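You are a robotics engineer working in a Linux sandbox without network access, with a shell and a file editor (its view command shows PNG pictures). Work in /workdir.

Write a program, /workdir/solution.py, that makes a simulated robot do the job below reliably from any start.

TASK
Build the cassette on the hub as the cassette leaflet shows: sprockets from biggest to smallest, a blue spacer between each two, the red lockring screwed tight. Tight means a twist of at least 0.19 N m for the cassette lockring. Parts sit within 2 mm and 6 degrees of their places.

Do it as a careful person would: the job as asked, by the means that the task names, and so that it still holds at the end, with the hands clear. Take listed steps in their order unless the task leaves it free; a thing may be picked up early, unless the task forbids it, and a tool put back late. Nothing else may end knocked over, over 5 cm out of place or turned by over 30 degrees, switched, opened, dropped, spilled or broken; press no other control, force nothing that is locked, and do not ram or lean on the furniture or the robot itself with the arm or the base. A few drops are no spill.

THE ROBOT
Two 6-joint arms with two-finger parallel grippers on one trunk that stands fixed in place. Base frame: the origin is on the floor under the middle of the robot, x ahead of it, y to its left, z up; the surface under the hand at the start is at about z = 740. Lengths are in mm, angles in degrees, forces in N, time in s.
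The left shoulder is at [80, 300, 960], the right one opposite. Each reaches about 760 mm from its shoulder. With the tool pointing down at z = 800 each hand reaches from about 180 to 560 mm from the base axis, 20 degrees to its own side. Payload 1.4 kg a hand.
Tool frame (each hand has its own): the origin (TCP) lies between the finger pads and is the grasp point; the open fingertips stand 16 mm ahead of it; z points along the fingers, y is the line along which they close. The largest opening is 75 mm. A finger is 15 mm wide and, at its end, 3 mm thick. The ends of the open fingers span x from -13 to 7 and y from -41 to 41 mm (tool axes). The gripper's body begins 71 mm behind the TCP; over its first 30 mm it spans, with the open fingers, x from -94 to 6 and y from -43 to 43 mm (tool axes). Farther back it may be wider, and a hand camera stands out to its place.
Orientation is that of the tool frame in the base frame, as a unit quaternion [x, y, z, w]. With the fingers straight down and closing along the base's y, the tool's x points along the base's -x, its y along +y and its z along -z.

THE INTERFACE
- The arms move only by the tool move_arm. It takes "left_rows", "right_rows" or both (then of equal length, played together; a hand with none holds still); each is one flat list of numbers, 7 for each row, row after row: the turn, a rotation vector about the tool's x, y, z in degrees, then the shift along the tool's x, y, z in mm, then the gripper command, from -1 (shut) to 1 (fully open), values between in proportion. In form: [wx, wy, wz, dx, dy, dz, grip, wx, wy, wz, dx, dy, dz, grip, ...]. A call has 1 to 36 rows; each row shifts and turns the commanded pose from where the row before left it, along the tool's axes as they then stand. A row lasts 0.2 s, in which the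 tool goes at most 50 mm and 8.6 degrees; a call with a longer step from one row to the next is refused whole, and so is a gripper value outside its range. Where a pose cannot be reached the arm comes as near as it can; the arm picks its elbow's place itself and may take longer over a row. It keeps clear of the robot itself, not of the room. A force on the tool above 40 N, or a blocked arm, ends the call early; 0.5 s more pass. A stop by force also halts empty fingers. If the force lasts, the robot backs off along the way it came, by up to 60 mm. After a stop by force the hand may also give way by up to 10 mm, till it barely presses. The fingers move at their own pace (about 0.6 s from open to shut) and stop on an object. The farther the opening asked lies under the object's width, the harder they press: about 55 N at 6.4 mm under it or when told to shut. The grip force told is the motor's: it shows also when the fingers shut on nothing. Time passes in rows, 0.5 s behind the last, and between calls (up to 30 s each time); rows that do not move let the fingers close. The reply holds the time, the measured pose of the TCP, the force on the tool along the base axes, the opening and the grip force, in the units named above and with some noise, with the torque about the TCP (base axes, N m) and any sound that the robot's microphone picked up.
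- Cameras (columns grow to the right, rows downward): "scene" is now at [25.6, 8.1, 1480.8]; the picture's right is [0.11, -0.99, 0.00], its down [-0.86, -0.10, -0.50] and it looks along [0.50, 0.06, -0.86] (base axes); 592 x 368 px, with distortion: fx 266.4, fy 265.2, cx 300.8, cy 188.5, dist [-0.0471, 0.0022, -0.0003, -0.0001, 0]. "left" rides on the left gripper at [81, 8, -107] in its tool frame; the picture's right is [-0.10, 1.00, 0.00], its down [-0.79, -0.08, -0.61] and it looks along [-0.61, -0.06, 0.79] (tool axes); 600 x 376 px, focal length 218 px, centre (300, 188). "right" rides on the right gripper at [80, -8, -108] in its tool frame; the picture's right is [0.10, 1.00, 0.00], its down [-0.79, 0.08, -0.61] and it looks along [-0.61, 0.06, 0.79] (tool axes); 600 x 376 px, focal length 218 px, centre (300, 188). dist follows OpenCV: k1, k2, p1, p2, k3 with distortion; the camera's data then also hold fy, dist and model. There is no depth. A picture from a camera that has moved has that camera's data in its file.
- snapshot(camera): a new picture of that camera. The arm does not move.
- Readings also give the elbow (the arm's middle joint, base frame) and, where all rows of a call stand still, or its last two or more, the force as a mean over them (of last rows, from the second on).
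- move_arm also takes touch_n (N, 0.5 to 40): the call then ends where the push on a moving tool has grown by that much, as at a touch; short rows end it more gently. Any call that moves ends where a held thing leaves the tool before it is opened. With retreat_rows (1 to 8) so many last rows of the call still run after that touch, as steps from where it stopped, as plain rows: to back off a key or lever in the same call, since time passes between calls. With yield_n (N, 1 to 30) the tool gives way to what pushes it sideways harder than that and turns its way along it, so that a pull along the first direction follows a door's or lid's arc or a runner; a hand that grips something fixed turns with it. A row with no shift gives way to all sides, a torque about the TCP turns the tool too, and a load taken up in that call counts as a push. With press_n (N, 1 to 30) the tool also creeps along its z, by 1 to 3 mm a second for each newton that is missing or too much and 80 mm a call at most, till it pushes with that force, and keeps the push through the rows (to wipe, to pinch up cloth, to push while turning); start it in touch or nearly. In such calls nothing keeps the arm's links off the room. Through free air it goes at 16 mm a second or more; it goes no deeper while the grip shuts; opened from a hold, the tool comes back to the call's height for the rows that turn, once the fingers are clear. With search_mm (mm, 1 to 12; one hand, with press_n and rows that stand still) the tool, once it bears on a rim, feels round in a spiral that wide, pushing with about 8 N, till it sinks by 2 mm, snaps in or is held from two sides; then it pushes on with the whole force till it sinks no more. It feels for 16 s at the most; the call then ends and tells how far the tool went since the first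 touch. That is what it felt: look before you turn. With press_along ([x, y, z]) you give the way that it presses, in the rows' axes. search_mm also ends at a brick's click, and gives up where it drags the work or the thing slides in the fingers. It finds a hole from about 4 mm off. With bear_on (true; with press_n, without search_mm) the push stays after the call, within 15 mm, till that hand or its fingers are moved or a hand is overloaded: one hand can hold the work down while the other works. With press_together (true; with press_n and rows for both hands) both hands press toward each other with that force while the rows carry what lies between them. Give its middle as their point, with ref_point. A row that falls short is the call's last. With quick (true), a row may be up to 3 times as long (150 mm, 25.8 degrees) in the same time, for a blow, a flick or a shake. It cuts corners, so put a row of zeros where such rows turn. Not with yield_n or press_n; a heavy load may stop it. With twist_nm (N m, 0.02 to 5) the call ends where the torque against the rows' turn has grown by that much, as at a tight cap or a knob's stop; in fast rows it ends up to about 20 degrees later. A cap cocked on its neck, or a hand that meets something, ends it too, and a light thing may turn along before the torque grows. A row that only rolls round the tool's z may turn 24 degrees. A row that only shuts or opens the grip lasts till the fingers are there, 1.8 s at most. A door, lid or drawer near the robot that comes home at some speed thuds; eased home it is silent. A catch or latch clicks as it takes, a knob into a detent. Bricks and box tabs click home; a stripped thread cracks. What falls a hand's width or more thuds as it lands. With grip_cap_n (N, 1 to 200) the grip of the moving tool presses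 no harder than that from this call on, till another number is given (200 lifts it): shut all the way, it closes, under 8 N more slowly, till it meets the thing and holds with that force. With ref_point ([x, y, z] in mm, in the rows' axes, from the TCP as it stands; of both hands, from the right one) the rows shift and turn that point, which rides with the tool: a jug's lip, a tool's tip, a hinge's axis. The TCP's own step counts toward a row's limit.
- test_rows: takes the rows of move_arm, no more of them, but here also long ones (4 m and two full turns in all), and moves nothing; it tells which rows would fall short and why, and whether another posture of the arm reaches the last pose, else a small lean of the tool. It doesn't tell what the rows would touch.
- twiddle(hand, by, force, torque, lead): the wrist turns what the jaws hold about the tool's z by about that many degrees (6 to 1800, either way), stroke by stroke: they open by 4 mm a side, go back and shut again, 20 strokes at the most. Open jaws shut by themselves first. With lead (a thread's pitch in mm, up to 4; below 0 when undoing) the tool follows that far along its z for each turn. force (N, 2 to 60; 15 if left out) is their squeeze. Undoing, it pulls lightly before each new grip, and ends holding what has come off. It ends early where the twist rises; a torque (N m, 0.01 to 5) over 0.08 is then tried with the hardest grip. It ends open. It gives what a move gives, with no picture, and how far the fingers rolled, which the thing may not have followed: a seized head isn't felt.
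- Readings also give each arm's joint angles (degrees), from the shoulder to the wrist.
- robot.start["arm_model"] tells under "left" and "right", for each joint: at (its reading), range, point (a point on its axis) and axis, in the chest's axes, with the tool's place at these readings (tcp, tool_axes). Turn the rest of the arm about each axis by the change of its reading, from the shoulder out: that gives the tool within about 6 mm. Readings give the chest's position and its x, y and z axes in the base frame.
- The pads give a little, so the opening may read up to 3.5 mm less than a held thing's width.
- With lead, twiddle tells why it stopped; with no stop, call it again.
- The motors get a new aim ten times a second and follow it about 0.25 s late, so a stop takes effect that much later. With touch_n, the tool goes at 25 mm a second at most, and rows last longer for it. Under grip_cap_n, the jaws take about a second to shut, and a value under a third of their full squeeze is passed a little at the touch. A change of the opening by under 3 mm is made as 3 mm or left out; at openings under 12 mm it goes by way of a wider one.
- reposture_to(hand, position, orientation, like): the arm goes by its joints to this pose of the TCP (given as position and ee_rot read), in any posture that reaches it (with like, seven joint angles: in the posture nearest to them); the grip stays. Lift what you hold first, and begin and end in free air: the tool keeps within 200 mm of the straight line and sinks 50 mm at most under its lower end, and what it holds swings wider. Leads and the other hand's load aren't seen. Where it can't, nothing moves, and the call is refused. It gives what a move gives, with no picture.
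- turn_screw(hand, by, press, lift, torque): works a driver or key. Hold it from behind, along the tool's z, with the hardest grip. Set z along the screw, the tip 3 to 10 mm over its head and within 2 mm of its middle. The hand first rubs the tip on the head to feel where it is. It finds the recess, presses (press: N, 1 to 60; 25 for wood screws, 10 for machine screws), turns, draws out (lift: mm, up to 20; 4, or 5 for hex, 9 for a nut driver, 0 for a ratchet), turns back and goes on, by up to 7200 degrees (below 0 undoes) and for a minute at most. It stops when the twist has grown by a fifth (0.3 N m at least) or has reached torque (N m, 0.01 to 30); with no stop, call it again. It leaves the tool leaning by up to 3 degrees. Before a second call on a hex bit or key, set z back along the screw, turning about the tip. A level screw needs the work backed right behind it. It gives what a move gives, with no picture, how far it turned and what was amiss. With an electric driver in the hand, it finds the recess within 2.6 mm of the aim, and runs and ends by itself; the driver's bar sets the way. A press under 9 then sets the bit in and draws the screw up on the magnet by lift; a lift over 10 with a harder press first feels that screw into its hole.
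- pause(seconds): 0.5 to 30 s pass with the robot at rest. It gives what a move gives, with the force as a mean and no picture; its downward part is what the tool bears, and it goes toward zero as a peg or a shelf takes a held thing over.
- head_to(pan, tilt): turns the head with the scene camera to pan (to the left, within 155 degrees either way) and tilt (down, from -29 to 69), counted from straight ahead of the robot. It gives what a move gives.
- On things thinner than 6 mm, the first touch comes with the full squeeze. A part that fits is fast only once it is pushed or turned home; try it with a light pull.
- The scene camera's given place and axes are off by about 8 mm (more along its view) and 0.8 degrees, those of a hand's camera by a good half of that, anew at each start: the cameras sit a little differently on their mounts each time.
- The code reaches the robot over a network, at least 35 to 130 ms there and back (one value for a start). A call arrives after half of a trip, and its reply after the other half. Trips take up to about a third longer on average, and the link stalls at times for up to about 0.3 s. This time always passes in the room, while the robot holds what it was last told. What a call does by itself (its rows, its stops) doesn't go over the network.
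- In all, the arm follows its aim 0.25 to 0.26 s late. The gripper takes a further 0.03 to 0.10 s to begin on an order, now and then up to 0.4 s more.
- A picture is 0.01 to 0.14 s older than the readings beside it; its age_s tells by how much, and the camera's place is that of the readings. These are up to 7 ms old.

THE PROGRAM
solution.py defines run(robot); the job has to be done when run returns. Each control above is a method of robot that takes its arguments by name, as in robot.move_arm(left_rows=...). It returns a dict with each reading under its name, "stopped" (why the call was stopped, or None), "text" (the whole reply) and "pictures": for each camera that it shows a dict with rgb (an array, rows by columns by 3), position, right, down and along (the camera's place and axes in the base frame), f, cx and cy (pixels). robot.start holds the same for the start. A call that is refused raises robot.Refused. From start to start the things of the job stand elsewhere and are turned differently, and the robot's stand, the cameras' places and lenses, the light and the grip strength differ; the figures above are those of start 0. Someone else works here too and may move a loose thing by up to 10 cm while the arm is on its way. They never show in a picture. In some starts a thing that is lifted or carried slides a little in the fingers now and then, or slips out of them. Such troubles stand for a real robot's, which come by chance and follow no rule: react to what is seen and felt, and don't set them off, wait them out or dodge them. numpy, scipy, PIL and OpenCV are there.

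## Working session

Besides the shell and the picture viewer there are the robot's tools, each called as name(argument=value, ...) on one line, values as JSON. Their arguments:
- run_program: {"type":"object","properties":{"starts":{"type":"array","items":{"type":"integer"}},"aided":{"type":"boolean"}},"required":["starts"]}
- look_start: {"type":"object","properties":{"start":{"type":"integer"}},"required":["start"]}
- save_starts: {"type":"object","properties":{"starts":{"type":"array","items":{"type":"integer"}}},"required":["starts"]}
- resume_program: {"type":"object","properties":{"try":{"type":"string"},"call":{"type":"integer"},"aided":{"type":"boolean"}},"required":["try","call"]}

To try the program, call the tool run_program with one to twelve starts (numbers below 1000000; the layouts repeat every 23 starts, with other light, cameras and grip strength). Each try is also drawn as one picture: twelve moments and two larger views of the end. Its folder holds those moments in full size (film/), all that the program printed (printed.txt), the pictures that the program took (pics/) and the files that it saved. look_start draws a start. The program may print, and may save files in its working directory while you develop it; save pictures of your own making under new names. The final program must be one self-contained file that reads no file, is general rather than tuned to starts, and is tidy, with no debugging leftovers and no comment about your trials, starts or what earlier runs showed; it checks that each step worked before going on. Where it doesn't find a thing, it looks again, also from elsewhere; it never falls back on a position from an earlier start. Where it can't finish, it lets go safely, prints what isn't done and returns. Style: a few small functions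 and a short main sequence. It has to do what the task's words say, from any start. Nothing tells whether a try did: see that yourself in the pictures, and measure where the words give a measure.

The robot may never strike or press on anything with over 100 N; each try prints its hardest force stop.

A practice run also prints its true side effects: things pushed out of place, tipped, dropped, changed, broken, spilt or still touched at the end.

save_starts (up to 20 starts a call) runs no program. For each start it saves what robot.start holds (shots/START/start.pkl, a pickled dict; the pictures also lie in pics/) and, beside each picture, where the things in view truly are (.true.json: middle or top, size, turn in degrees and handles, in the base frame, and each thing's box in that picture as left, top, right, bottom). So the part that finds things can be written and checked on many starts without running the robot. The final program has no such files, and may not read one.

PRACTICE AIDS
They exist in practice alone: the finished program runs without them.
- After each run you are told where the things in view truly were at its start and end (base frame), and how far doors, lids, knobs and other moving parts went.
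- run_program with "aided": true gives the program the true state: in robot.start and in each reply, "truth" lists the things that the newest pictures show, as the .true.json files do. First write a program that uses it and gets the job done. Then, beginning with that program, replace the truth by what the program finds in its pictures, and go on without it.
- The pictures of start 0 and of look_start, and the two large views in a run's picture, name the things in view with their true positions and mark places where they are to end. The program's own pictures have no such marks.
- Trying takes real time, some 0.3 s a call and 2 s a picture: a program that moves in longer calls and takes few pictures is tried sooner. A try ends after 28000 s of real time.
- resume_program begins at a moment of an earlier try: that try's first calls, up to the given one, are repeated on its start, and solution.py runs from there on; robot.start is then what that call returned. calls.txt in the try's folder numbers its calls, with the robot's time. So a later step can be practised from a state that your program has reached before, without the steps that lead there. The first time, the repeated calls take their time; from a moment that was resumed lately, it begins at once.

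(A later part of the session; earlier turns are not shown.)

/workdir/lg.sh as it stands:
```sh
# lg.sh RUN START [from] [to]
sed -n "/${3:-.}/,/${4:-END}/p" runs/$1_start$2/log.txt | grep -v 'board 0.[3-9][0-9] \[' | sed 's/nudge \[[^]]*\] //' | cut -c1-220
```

resume_program(try="020_start13", call=99)

```text
start 13: the program ran to its end; ended at 162 s after 7 calls; force stops 0; side effects: none; picture: runs/021_start13/film.png
truly, at the start (base frame, mm): twenty-eight tooth sprocket middle [522.0, 201.0, 811.0], turned -83.0 degrees; cassette spacer middle [476.0, -51.0, 763.0], turned -83.0 degrees; twenty-five tooth sprocket middle [493.0, 447.0, 805.0], turned -83.0 degrees; cassette spacer middle [485.0, -125.0, 763.0], turned -83.0 degrees; twenty-three tooth sprocket middle [577.0, -255.0, 801.0], turned -83.0 degrees; cassette spacer middle [494.0, -200.0, 763.0], turned -83.0 degrees; twenty-one tooth sprocket middle [548.0, -15.0, 797.0], turned -83.0 degrees; cassette spacer middle [503.0, -274.0, 763.0], turned -83.0 degrees; nineteen tooth sprocket middle [507.0, 326.0, 793.0], turned -83.0 degrees; cassette spacer middle [402.0, -60.0, 763.0], turned -83.0 degrees; seventeen tooth sprocket middle [562.0, -133.0, 789.0], turned -83.0 degrees; cassette spacer middle [410.0, -134.0, 763.0], turned -83.0 degrees; fifteen tooth sprocket middle [389.0, 360.0, 763.0], turned 22.0 degrees; cassette spacer middle [419.0, -209.0, 763.0], turned -83.0 degrees; fourteen tooth sprocket middle [378.0, 452.0, 763.0], turned 15.0 degrees; cassette spacer middle [428.0, -283.0, 763.0], turned -83.0 degrees
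truly, at the end (base frame, mm): twenty-eight tooth sprocket middle [411.0, 72.0, 850.0], turned -83.0 degrees; cassette spacer middle [476.0, -51.0, 763.0], turned -83.0 degrees; twenty-five tooth sprocket middle [646.0, 132.0, 767.0], turned -90.0 degrees; cassette spacer middle [485.0, -125.0, 763.0], turned -83.0 degrees; twenty-three tooth sprocket middle [577.0, -255.0, 801.0], turned -83.0 degrees; cassette spacer middle [494.0, -200.0, 763.0], turned -83.0 degrees; twenty-one tooth sprocket middle [548.0, -16.0, 797.0], turned -83.0 degrees; cassette spacer middle [503.0, -274.0, 763.0], turned -83.0 degrees; nineteen tooth sprocket middle [507.0, 326.0, 793.0], turned -83.0 degrees; cassette spacer middle [411.0, 72.0, 852.0], turned -73.0 degrees; seventeen tooth sprocket middle [562.0, -133.0, 789.0], turned -83.0 degrees; cassette spacer middle [410.0, -134.0, 763.0], turned -83.0 degrees; fifteen tooth sprocket middle [389.0, 360.0, 763.0], turned 22.0 degrees; cassette spacer middle [419.0, -209.0, 763.0], turned -83.0 degrees; fourteen tooth sprocket middle [378.0, 452.0, 763.0], turned 15.0 degrees; cassette spacer middle [428.0, -283.0, 763.0], turned -83.0 degrees
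```

```bash
cd /workdir && sh lg.sh 021 13 | grep -v ' pic' | cut -c1-170
```

```text
[101|157] part 0.53 at [ 18.2 237.3 880.2] tilt [-57.3 0.9] phase 9.1 inhand [ 2.4 -33.6 15. ] [-0.9 -0.9 0.9]
[101|157] w 37.3
[103|159] part 0.50 at [ 36.9 187.5 915.9] tilt [-56.9 1.6] phase 16.6 inhand [ 2.3 -33.6 15.1] [-1.1 -1.1 0.9]
[103|159] w 37.3
[105|161] part 0.55 at [ 36.6 109.8 940.1] tilt [-53.2 3.8] phase 2.7 inhand [ 2.6 -33.4 14.8] [-1.1 -1.4 0.9]
[105|161] w 37.3
[106|162] !! move_arm ['heard: thud', 'stopped in row 4 (left hand): the held thing left the tool; the commanded pose is now the measured one']
[106|162] EXC [('follow', 1041), ('follow', 488), ('<lambda>', 957), ('_se', 982), ('send', 479)] Trouble('the left arm stopped: stopped in row 4 (left hand): the held th
[106|162] END real 144 cpu 2
```

```bash
cd /workdir && tail -n 5 runs/020_start13/calls.txt | cut -c1-250; cat runs/021_start13/calls.txt | tail -n 8| cut -c1-250; ls runs/021_start13/film runs/020_start13/film; python3 -c "
import cv2,numpy as np
a=cv2.imread('runs/020_start13/film.png');b=cv2.imread('runs/021_start13/film.png');print(a.shape)
h=a.shape[0];im=np.vstack([a[int(h*.58):],b[int(h*.58):]]);s=1400/im.shape[1];cv2.imwrite('v/a.png',cv2.resize(im,None,fx=s,fy=s,interpolation=cv2.INTER_AREA))"
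```

```text
96 151.5 s snapshot
97 153.2 s move_arm
98 155.6 s move_arm
99 155.6 s snapshot
100 161.8 s move_arm
99 155.6 s snapshot
100 157.1 s move_arm
101 157.2 s snapshot
102 158.9 s move_arm
103 159.0 s snapshot
104 160.7 s move_arm
105 160.7 s snapshot
106 162.3 s move_arm
runs/020_start13/film:
00_0s.png
01_16s.png
02_29s.png
03_41s.png
04_56s.png
05_67s.png
06_82s.png
07_101s.png
08_114s.png
09_128s.png
10_148s.png
11_162s.png

runs/021_start13/film:
00_0s.png
01_16s.png
02_29s.png
03_41s.png
04_56s.png
05_67s.png
06_82s.png
07_101s.png
08_114s.png
09_128s.png
10_148s.png
11_162s.png
(1000, 1280, 3)
```

View /workdir/v/a.png

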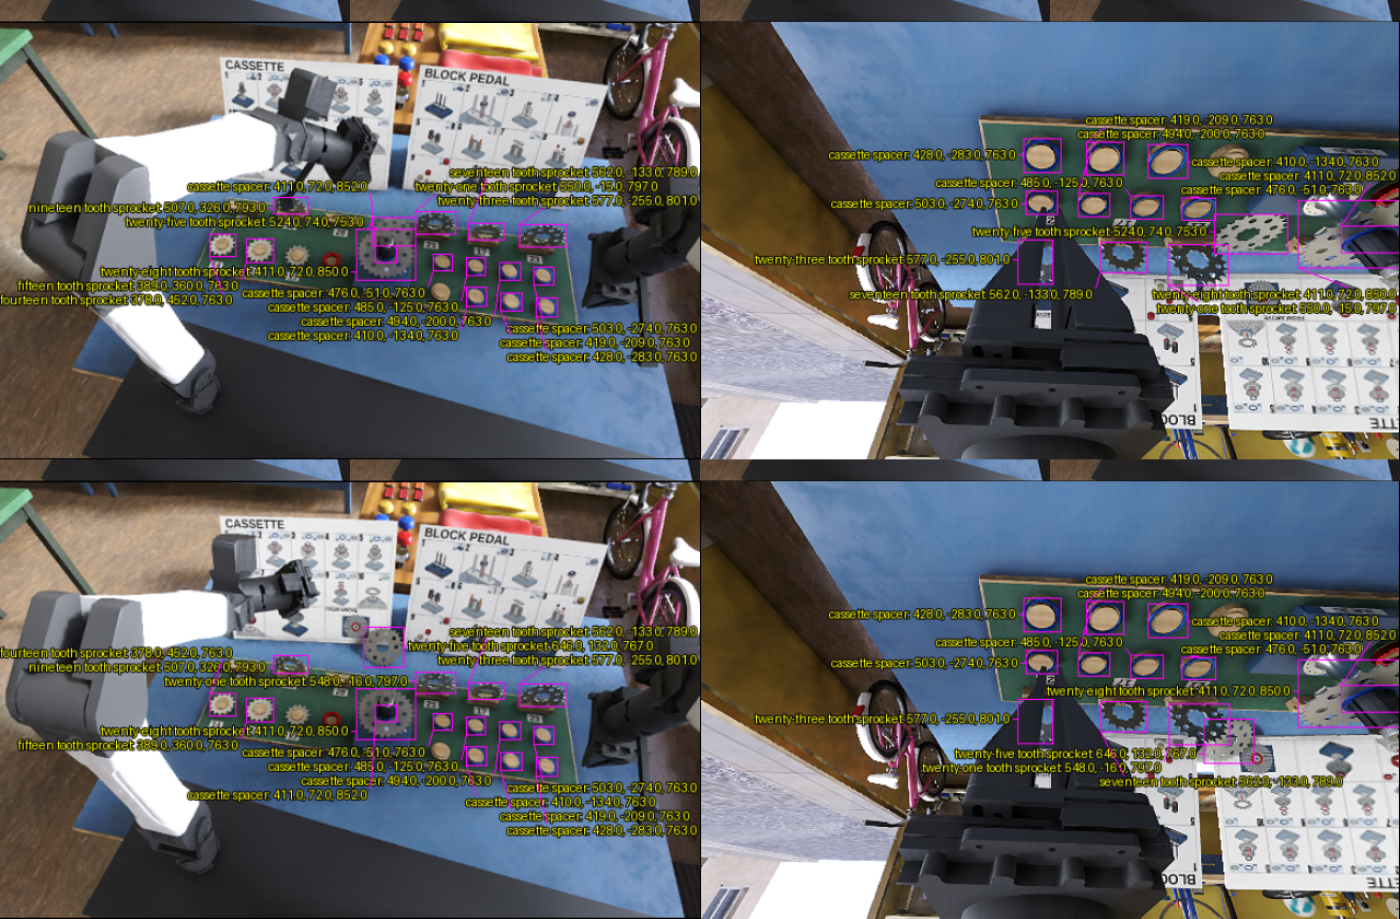

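```bash
cd /workdir && for r in 014_start13 014_start0 013_start13; do echo "-- $r"; awk '/== take/{name=$4$5; first=1} /inhand/{if(first){sub(/.*inhand/,""); print name,$0}; first=0}' runs/$r/log.txt; done; for r in 020_start2 020_start7 020_start13; do echo "-- $r"; awk '/== step/{printf "\n%s%s: ",$4,$5; n=0} /== put_on/{n=1} /inhand/{if(n<2){sub(/.*inhand/,""); sub(/\] .*/,"]"); printf "%s",$0}; n++}' runs/$r/log.txt; done
```

```text
-- 014_start13
28-toothsprocket  [30.1 -0.1 48.2]
spacer1  [ 0.1 0.6 11.7]
25-toothsprocket  [-2.8 0.1 51.6]
spacer2  [ 0.5 0. 11.6]
23-toothsprocket  [15. -0.3 44.6]
spacer3  [ 1.6 0.6 10.4]
21-toothsprocket  [20.8 0.1 35. ]
spacer4  [ 1.5 0.6 11.5]
19-toothsprocket  [-1.9 -0.4 40.3]
spacer5  [ 1.2 0. 12.6]
17-toothsprocket  [ 9.6 0.3 30.5]
-- 014_start0
28-toothsprocket  [31. 0.5 48.4]
spacer1  [ 2.8 0.6 11.9]
25-toothsprocket  [-0.4 0.2 51.3]
spacer2  [ 2.5 0.6 11.3]
23-toothsprocket  [-13.8 0. 49.1]
spacer3  [ 1.6 0.6 11.5]
21-toothsprocket  [22.7 -0.1 35.6]
spacer4  [ 3.8 0.6 10.6]
19-toothsprocket  [-1.4 -0.1 40.6]
spacer5  [ 2. 0.1 11.8]
17-toothsprocket  [ 6.9 0. 31.8]
-- 013_start13
28-toothsprocket  [15.4 0.1 55.8]
spacer1  [ 0.5 -0. 11.7]
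25-toothsprocket  [-2.4 -0.2 52.4]
-- 020_start2

28-toothsprocket:  [ -1.4 -37.5 13. ] [ -1.2 -37.4 12.8] [-2. 0.4 60.7]
spacer1:  [ 1.6 0.8 10.6] [ 1.3 0.8 11.2]
25-toothsprocket:  [ -1.6 -34.4 13. ] [ -1.4 -34.4 12.8] [-0.4 0.7 57.1]
spacer2:  [ 1. -0.3 12.4] [ 0.9 -0.3 12.5]
23-toothsprocket:  [ -0.3 -31.9 14.7] [ -0. -31.8 14.5] [ 0.4 0.4 53.6]
spacer3:  [ 0.8 0.7 12.1] [ 0.7 0.7 12.1]
21-toothsprocket:  [-0.3 28.7 15.3] [-0.3 28.7 15.3] [-0.5 -0.4 49.5]
spacer4:  [ 2.4 -0.2 11.1] [ 2.1 -0.2 11.5]
19-toothsprocket: -- 020_start7

28-toothsprocket:  [ -1.7 -37.2 14.1] [ -1.4 -37.3 13.8] [-1.6 0.4 62.8]
spacer1:  [ 2.1 0.7 11.2] [ 1.9 0.7 11.5]
25-toothsprocket:  [ 1.9 32.9 13.3] [ 2.2 32.9 13. ] [-0.6 0. 57.8]
spacer2:  [ 2.2 0.7 11.6] [ 2. 0.7 11.9]
23-toothsprocket: -- 020_start13

28-toothsprocket:  [ 2.6 -35.8 13.3] [ 2.8 -35.7 13.1] [-0. 0.7 64.6]
spacer1:  [ 0.3 -0.2 11.2] [ 0.6 -0.2 10.9]
25-toothsprocket:  [ 2.3 -33.6 15. ]
```

```bash
cd /workdir && ls && wc -l src/*.py
```

```text
arm.py
arm2.py
ba.py
base.py
bba.py
bfit.py
dev.py
e1.py
e2.py
e3.py
e4.py
ed.py
fr.py
geo.py
gfit.py
gfit2.py
ik.py
kin.py
kp.py
lay.py
lg.sh
mk.sh
old
ov.py
pics
plan.py
res.py
runs
sheet.py
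shots
solution.py
src
start0
t.py
t10.py
t11.py
t2.py
t3.py
t4.py
t5.py
t6.py
t7.py
t8.py
t9.py
tr.py
v
x.py
zoom.py
   89 src/a_kin.py
  181 src/b_vision.py
   70 src/c_scene.py
   42 src/d_track.py
  141 src/e_arm.py
  145 src/f_bench.py
  280 src/g_task.py
   82 src/z_dev.py
 1030 total
```

```bash
cd /workdir && cat src/a_kin.py src/b_vision.py src/c_scene.py
```

```text
from collections import namedtuple
from itertools import product

import cv2
import numpy as np
from scipy.spatial.transform import Rotation

X, Y, Z = np.eye(3)
inv, norm = np.linalg.inv, np.linalg.norm


# ---------------------------------------------------------------- frames

def turn(vector):
    """The 4x4 frame turned by a rotation vector in degrees."""
    frame = np.eye(4)
    frame[:3, :3] = cv2.Rodrigues(np.radians(np.asarray(vector, float)))[0]
    return frame


def shift(x, y, z):
    frame = np.eye(4)
    frame[:3, 3] = x, y, z
    return frame


def nudge(six):
    return shift(*six[3:]) @ turn(six[:3])


def difference(a, b):
    """The turn and the shift that lead from frame a to frame b, in a's axes."""
    step = inv(a) @ b
    return np.r_[Rotation.from_matrix(step[:3, :3]).as_rotvec(degrees=True), step[:3, 3]]


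def between(a, b, count):
    """Evenly spaced frames from after a up to b."""
    return [a @ nudge(difference(a, b) * (k + 1) / count) for k in range(count)]


# ---------------------------------------------------------------- arm kinematics

SIDE = {"left": 1, "right": -1}
LINKS = [(Z, (20, 0, 0)), (Y, (0, 0, 264)), (Y, (0, 0, 252.24)), (Y, (0, 0, 74)), (-X, (0, 0, 0)), (Z, (44, 0, 166.1))]
LIMITS = np.array([[-140, 140], [-88, 118], [12, 161], [-74.2, 101.8], [-88, 88], [-118, 118]])


def chain(hand, joints):
    """The frame in front of each joint, and last the tool's."""
    frames = [shift(60, 300 * SIDE[hand], 960)]
    for angle, (axis, link) in zip(joints, LINKS):
        frames.append(frames[-1] @ turn(axis * angle) @ shift(*link))
    return frames


def joints_for(hand, tool):
    """The joint angles for a tool frame; the elbow's is negative by the missing reach."""
    wrist = (tool @ [-44, 0, -166.1, 1])[:3] - [60, 300 * SIDE[hand], 960]
    swing = np.arctan2(wrist[1], wrist[0])
    axes = (turn(-Z * np.degrees(swing)) @ tool)[:3, :3]
    dip = np.arctan2(-axes[2, 2], axes[0, 2])
    out, up = norm(wrist[:2]) - 20 - 74 * np.cos(dip), wrist[2] + 74 * np.sin(dip)
    upper, fore, span = 264, 252.24, np.hypot(out, up)
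    elbow = np.arccos(np.clip((span ** 2 - upper ** 2 - fore ** 2) / (2 * upper * fore), -1, 1))
    shoulder = np.arctan2(out, up) - np.arctan2(fore * np.sin(elbow), upper + fore * np.cos(elbow))
    level = np.array([-np.sin(dip), 0, -np.cos(dip)])
    roll = np.arctan2(-level @ axes[:, 1], level @ axes[:, 0])
    joints = np.degrees([swing, shoulder, elbow, dip + np.pi / 2 - shoulder - elbow, np.arcsin(axes[1, 2]), roll])
    joints[2] -= max(0, span - upper - fore)
    return joints


def in_range(joints):
    """The joints brought into their ranges; an elbow that is too straight is bent without lowering the wrist."""
    bend = np.clip(LIMITS[2, 0] - joints[2], 0, LIMITS[2, 0])
    return (joints - bend * np.array([0, .5, 0, .5, 0, 0])).clip(*LIMITS.T)


def read_tool(reply, hand):
    frame = shift(*reply[hand + "_position"])
    frame[:3, :3] = Rotation.from_quat(reply[hand + "_ee_rot"]).as_matrix()
    return frame


def camera_frame(picture):
    frame = shift(*picture["position"])
    frame[:3, :3] = Rotation.from_matrix(np.transpose([picture["right"], picture["down"], picture["along"]])).as_matrix()
    return frame


# ---------------------------------------------------------------- edge models
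# An edge model has a row for each point: its place, the edge's direction (the thing lies to the left,
# seen from above), the thing's half thickness there, and the thing's tone.

ANY, GREEN, BLUE, RED, LIGHT = range(5)


def edges(points, directions, tone=ANY, half=0.):
    directions = np.broadcast_to(directions, points.shape)
    return np.c_[points, directions / norm(directions, axis=1)[:, None], np.tile([half, tone], (len(points), 1))]


def polyline(corners, spacing, tone=ANY, half=0.):
    corners, lines = np.array(corners, float), []
    for a, b in zip(corners, corners[1:]):
        count = max(1, round(norm(b - a) / spacing))
        lines.append(edges(a + np.outer((np.arange(count) + .5) / count, b - a), b - a, tone, half))
    return np.vstack(lines)


def rectangle(x, y, z, half_x, half_y, spacing, tone=ANY, half=0.):
    signs = (1, 1), (-1, 1), (-1, -1), (1, -1), (1, 1)
    return polyline([(x + a * half_x, y + b * half_y, z) for a, b in signs], spacing, tone, half)


def polar(radius, degrees):
    angle = np.radians(degrees)
    return np.stack([radius * np.cos(angle), radius * np.sin(angle), 0 * angle], -1)


def circle(centre, radius, count, tone=ANY, half=0.):
    angle = np.arange(count) * 360 / count
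    return edges(centre + polar(radius, angle), polar(1, angle + 90), tone, half)


def hole(model):
    return model * [1, 1, 1, -1, -1, -1, 1, 1]


def ring_model(outer, inner, half, tone):
    return np.vstack([circle(0, outer, 48, tone, half), hole(circle(0, inner, 40, tone, half))])


def sprocket_model(teeth):
    pitch = 6.35 / np.sin(np.pi / teeth)
    flank, tooth = (a.ravel() for a in np.meshgrid([-.75, -.4, 0, .4, .75], np.arange(teeth)))
    outline = [polar(pitch - 4 + 7.2 * abs(t) ** 2.3, (tooth + .5 + t / 2) * 360 / teeth) for t in (flank, flank + .01)]
    tabs = np.arange(9) * 40.
    model = [edges(outline[0], outline[1] - outline[0])]
    for radius, angle, way in (15.9, 0, -90), (16.8, 8, 0), (17.95, 20, -90), (16.8, 32, 180):
        model.append(edges(polar(radius, tabs + angle), polar(1, tabs + angle + way)))
    if teeth > 17:
        size = min(5.5, .67 * teeth - 9.5)
        model += [hole(circle(centre, size, 8)) for centre in polar(pitch / 2 + 9.85, tabs)]
    return np.vstack(model) + .9 * np.eye(8)[2]


def finger_model(hand):
    front = [(6, 37.3, 16), (6, 39.7, 16), (6, 44.4, -10.2), (7.5, 60.4, -52.3)]
    back = [(-6, 37.3, 16), (-12.55, 37.3, 10.3), (-39.4, 38.8, -20.15)]
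    lines = [np.multiply(line, (1, side, 1)) for line in (front, back) for side in (1, -1)]
    lines += [[(7.5, -60.4, -52.3), (7.5, -60.4, -60.7), (-20, -60.4, -60.7)], [(7.5, 9, -62.44), (7.5, 28, -62.44)]]
    return np.vstack([polyline(np.multiply(line, (1, SIDE[hand], 1)), 2.5) for line in lines])


def place(frame, points):
    return points @ frame[:3, :3].T + frame[:3, 3]


# ---------------------------------------------------------------- fitting models to a picture

Fit = namedtuple("Fit", "merit share nudge information")


def tones(rgb):
    """How green, blue, red and light each pixel is."""
    r, g, b = np.moveaxis(rgb, -1, 0)
    total = r + g + b + 30
    shares = (g - np.maximum(r, .9 * b)) / total * 25 - .4, (b - np.maximum(r, g)) / total * 12 - .9, (r - np.maximum(g, b)) / total * 8 - 1.2
    return [share.clip(0, 1) for share in shares] + [np.log(total)]


def slope(image):
    return (cv2.Sobel(image, -1, 1, 0) + 1j * cv2.Sobel(image, -1, 0, 1)) / 8


def spread_out(field, blur):
    """Blur a complex image so that a thin line keeps its height."""
    real, imaginary = (cv2.GaussianBlur(np.float32(part), (0, 0), blur) for part in (field.real, field.imag))
    return (real + 1j * imaginary) * float(2.5 * np.hypot(blur, 1))


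class View:
    """A hand camera's picture. Pixels are complex numbers: column + 1j * row."""

    def __init__(self, picture):
        self.light = cv2.GaussianBlur(np.float32(picture["rgb"]) ** 2, (0, 0), .6)
        self.rgb = np.sqrt(self.light)
        self.focal, self.centre = picture["f"], complex(picture["cx"] - .5, picture["cy"] - .5)
        self.inside = np.pad(np.ones(np.subtract(self.rgb.shape[:2], 8), bool), 4)
        colour = slope(self.rgb)
        fields = [(colour ** 2).sum(-1) / ((abs(colour) ** 2).sum(-1) + 40) / 3] + [slope(t) for t in tones(self.rgb)]
        self.fields = {blur: np.stack([spread_out(field, blur) for field in fields]) for blur in (6, 3, 1.5, .7)}

    def pixel(self, points):
        return self.centre + self.focal * (points[..., 0] + 1j * points[..., 1]) / np.maximum(points[..., 2], 5)

    def index(self, pixels):
        rows, columns = self.inside.shape
        return (pixels.imag + .5).astype(int).clip(0, rows - 1), (pixels.real + .5).astype(int).clip(0, columns - 1)

    def project(self, model, frame):
        """The visible edge points: pixels, inward normals, their motion for a nudge of the frame, tones."""
        points, eye = model[:, :3].copy(), inv(frame)[:3, 3]
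        outward = np.cross(model[:, 3:6], Z)
        points[:, 2] += model[:, 6] * np.sign(((points - eye) * outward).sum(1) * (eye[2] - points[:, 2]))
        seen = place(frame, points)
        pixels = self.pixel(seen)
        along = self.pixel(place(frame, points + .01 * model[:, 3:6])) - pixels
        normals = -1j * np.exp(1j * np.angle(along)) * np.where(eye[2] < points[:, 2], -1, 1)
        motion = np.stack([self.pixel(place(frame @ nudge(step), points)) - pixels for step in np.eye(6) * .01]) * 100
        visible = np.flatnonzero((seen[:, 2] > 20) & self.inside[self.index(pixels)])
        return pixels[visible], normals[visible], motion[:, visible], model[visible, 7].astype(int)

    def nearest_edges(self, pixels, normals, tone, reach):
        """How far along each normal the best edge lies, and its strength from 0 to 1."""
        steps = np.arange(-reach - 1, reach + 1.01, .5)
        probes = pixels[:, None] + normals[:, None] * steps
        profile = cv2.remap(self.light, np.float32(probes.real), np.float32(probes.imag), cv2.INTER_CUBIC, borderMode=cv2.BORDER_REPLICATE)
        rise = norm(profile[:, 2:] - profile[:, :-2], axis=-1) / np.sqrt(4 * abs(profile).mean((1, 2))[:, None] + 100)
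        before, at, after, steps = rise[:, :-2], rise[:, 1:-1], rise[:, 2:], steps[2:-2]
        agreement = self.agreement(probes[:, 2:-2], normals[:, None], tone[:, None], 1.5).clip(0)
        peaks = np.where((at >= before) & (at >= after), at, 0)
        best = np.arange(len(pixels)), (np.sqrt(peaks) * agreement * np.exp(-.5 * (steps / reach) ** 2)).argmax(1)
        offset = steps[best[1]] + (.25 * (before - after) / np.minimum(before - 2 * at + after, -1e-6))[best].clip(-.5, .5)
        return offset, (peaks[best] / 12).clip(0, 1) * (agreement[best] * 4).clip(0, 1)

    def agreement(self, pixels, normals, tone, blur):
        return (self.fields[blur][(tone, *self.index(pixels))] * np.where(tone == ANY, normals ** 2, normals).conj()).real

    def guesses(self, model, frame, spread):
        """Promising nudges of the frame, from a random search that goes from blurred to sharp edges."""
        pixels, normals, motion, tone = self.project(model, frame)
        random, stiffness = np.random.default_rng(0), inv(spread)
        metric = (motion @ motion.conj().T).real / max(1, len(pixels))

        def score(nudges, blur):
            fit = self.agreement(pixels + nudges @ motion, normals, tone, blur).clip(-1, 1).sum(-1) / max(1, len(pixels))
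            return fit - .004 * (nudges @ stiffness * nudges).sum(-1)

        blurs = [blur for blur in self.fields if blur < 1 + .5 * np.sqrt(np.trace(metric @ spread))]
        pool = random.multivariate_normal(np.zeros(6), 2 * spread, 1500 * len(blurs))
        pool = pool[np.argsort(-score(pool, blurs[0]))[:24]]
        for blur in np.repeat(blurs, 4):
            steps = random.multivariate_normal(np.zeros(6), inv(4 * stiffness + 5 * metric / blur ** 2), (len(pool), 25))
            steps[:, 0] = 0
            pool += steps[np.arange(len(pool)), score(pool[:, None] + steps, blur).argmax(1)]
        return [np.zeros(6), *pool[np.argsort(-score(pool, blurs[-1]))[:6]]]

    def refine(self, model, frame, spread, guess):
        stiffness = inv(spread)
        for reach in 4, 3, 2, 2, 1.5:
            pixels, normals, motion, tone = self.project(model, frame @ nudge(guess))
            if len(pixels) < 8:
                return Fit(-np.inf, 0, guess, np.zeros((6, 6)))
            offset, strength = self.nearest_edges(pixels, normals, tone, reach)
            across, step = (motion * normals.conj()).real, np.zeros(6)
            for _ in range(4):
                weight = strength / (1 + ((offset - step @ across) / (.4 * reach)) ** 2) ** 2
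                pull = across * weight * 10 / (1 + weight.sum() / 60)
                step = np.linalg.solve(pull @ across.T + stiffness, pull @ offset - stiffness @ guess)
            guess = guess + step
        share = weight.sum() / (len(pixels) + 10)
        return Fit(share - .003 * guess @ stiffness @ guess, share, guess, pull @ across.T)

    def fit(self, model, frame, spread):
        """Fit a model that is expected at frame (in the camera's frame), give or take the covariance spread."""
        fits = [self.refine(model, frame, spread, guess) for guess in self.guesses(model, frame, spread)]
        return max(fits, key=lambda fit: fit.merit)


# ---------------------------------------------------------------- the kit
# Places are given in the board's frame: x away from the robot, y to the left, z as in the base frame.

BOARD_TOP = 752
SLOTS = {28: 0, 25: 248, 23: -459, 21: -218, 19: 126, 17: -336}
PEGS = {15: 175.3, 14: 267.3, 13: 85.2}
SPACER_PEGS = [(x, -244 - 75 * k) for x in (-151, -76) for k in range(4)]
ALL_PEGS = np.array(SPACER_PEGS + [(-113.7, y) for y in (4, *PEGS.values())])
MAT = (-76.5, -114, BOARD_TOP, 106.25, 421.75)
LABELS = [(-29.15, y) for y in SLOTS.values()] + [(-163.8, y) for y in PEGS.values()]
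BOARD = np.vstack([rectangle(*MAT, 10, GREEN)]
                  + [hole(rectangle(x, y, BOARD_TOP + .3, 9.1, 17.1, 6.5, GREEN)) for x, y in LABELS]
                  + [circle((x, y, 765.5), 15.85, 16, LIGHT) for x, y in SPACER_PEGS])
HUB_PLACE = shift(-126.1, -114.7, 0)
SEAT, SPLINE_TOP, THREAD_TOP, ABOVE_HUB = 849.4, 886.2, 894.9, 920
HUB_OUTLINE = [(771, 47), (787, 12), (790, 27), (840, 12), (842.5, 27), (SEAT, 20.5), (SPLINE_TOP, 16.8), (THREAD_TOP, 12.1), (899, 4.6)]
HUB = np.vstack([rectangle(0, 0, 762.2, 47.5, 59.1, 6, half=8.8), circle(Z * 789.1, 26.8, 40, half=1.6),
                 circle(Z * 841.1, 26.8, 48, half=1.3), circle(Z * 890.5, 12.05, 48, half=4.3),
                 hole(circle(Z * 896.6, 4.7, 16, LIGHT, -1.75))])


def in_hub(points, outline, margin):
    """Which points (hub frame) lie in a body of revolution, given as (top, radius) from the bottom up."""
    tops, radii = np.transpose(outline)
    height, distance = points[..., 2:], norm(points[..., :2], axis=-1, keepdims=True)
    return ((height < tops + margin) & (height > np.r_[0, tops[:-1]] - abs(margin)) & (distance < radii + margin)).any(-1)


def in_hand(points, opening, margin):
    """Which points (tool frame) lie in the fingers, the gripper's body or its camera."""
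    x, y, z = points[..., 0], abs(points[..., 1]), points[..., 2]
    heights = -62, -52, -10, 10, 16
    fingers = ((abs(z + 23) < 39 + margin) & (x < 6.5 + margin) & (x > np.interp(z, heights, (-80, -70, -31, -13, -6)) - margin)
               & (y > opening / 2 - margin) & (y < opening / 2 + np.interp(z, heights, (23, 23, 7, 3.5, 2.4)) + margin))
    boxes = ((-43, 0, -78), (51, max(50, opening / 2 + 24), 17)), ((-44, 0, -145), (38, 38, 55)), ((55, 0, -118), (55, 32, 27))
    return fingers | np.any([(abs(points - middle) < np.add(half, margin)).all(-1) for middle, half in boxes], 0)


def hand_points(opening):
    """Points spread over the hand, in the tool's frame."""
    grid = np.stack(np.meshgrid(np.arange(-93, 111, 12.6), np.linspace(-1, 1, 9) * max(49, opening / 2 + 23), np.arange(-63, -200, -14.)), -1).reshape(-1, 3)
    outline = [(6, 23, -62), (6, 7, -10), (6, 1, 16), (-6, 1, 16), (-39, 1, -20), (-80, 10, -55), (-94, 23, -62)]
    finger = polyline(np.add(outline, (0, opening / 2, 0)), 4)[:, :3]
    return np.vstack([grid[in_hand(grid, opening, 0)], finger, finger * (1, -1, 1)])


def scene_pixels(picture, points):
    axes = np.array([picture["right"], picture["down"], picture["along"]])
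    seen = (points - picture["position"]) @ axes.T
    flat = (seen[..., :2] / np.maximum(seen[..., 2:], 1)).clip(-2, 2)
    k1, k2 = picture.get("dist", (0, 0))[:2]
    square = (flat ** 2).sum(-1, keepdims=True)
    focal = picture["f"], picture.get("fy", picture["f"])
    return np.float32(flat * (1 + k1 * square + k2 * square ** 2) * focal + (picture["cx"] - .5, picture["cy"] - .5))


def find_board(picture):
    """The board's frame in the base frame, from the green mat in a scene picture, and how well it matches."""
    green = tones(cv2.GaussianBlur(np.float32(picture["rgb"]), (0, 0), .7))[0]
    grid = np.stack(np.meshgrid(np.arange(100, 850, 4.), np.arange(-800, 800, 4.), BOARD_TOP, indexing="ij"), -1)[:, :, 0]
    template = np.pad(np.pad(np.full((47, 205), .1, np.float32), 3, constant_values=1), 3, constant_values=-1)
    found = []
    for yaw in np.arange(-30, 30.1, .5):
        points = place(turn(Z * yaw), grid)
        match = cv2.matchTemplate(cv2.remap(green, scene_pixels(picture, points), None, cv2.INTER_LINEAR), template, cv2.TM_CCORR)
        x, y, _ = points[tuple(np.add(np.unravel_index(match.argmax(), match.shape), np.array(template.shape) // 2))]
        found.append((shift(x, y, 0) @ turn(Z * yaw) @ shift(-MAT[0], -MAT[1], 0), match.max() / template.clip(0).sum()))
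    return max(found, key=lambda entry: entry[1])
```

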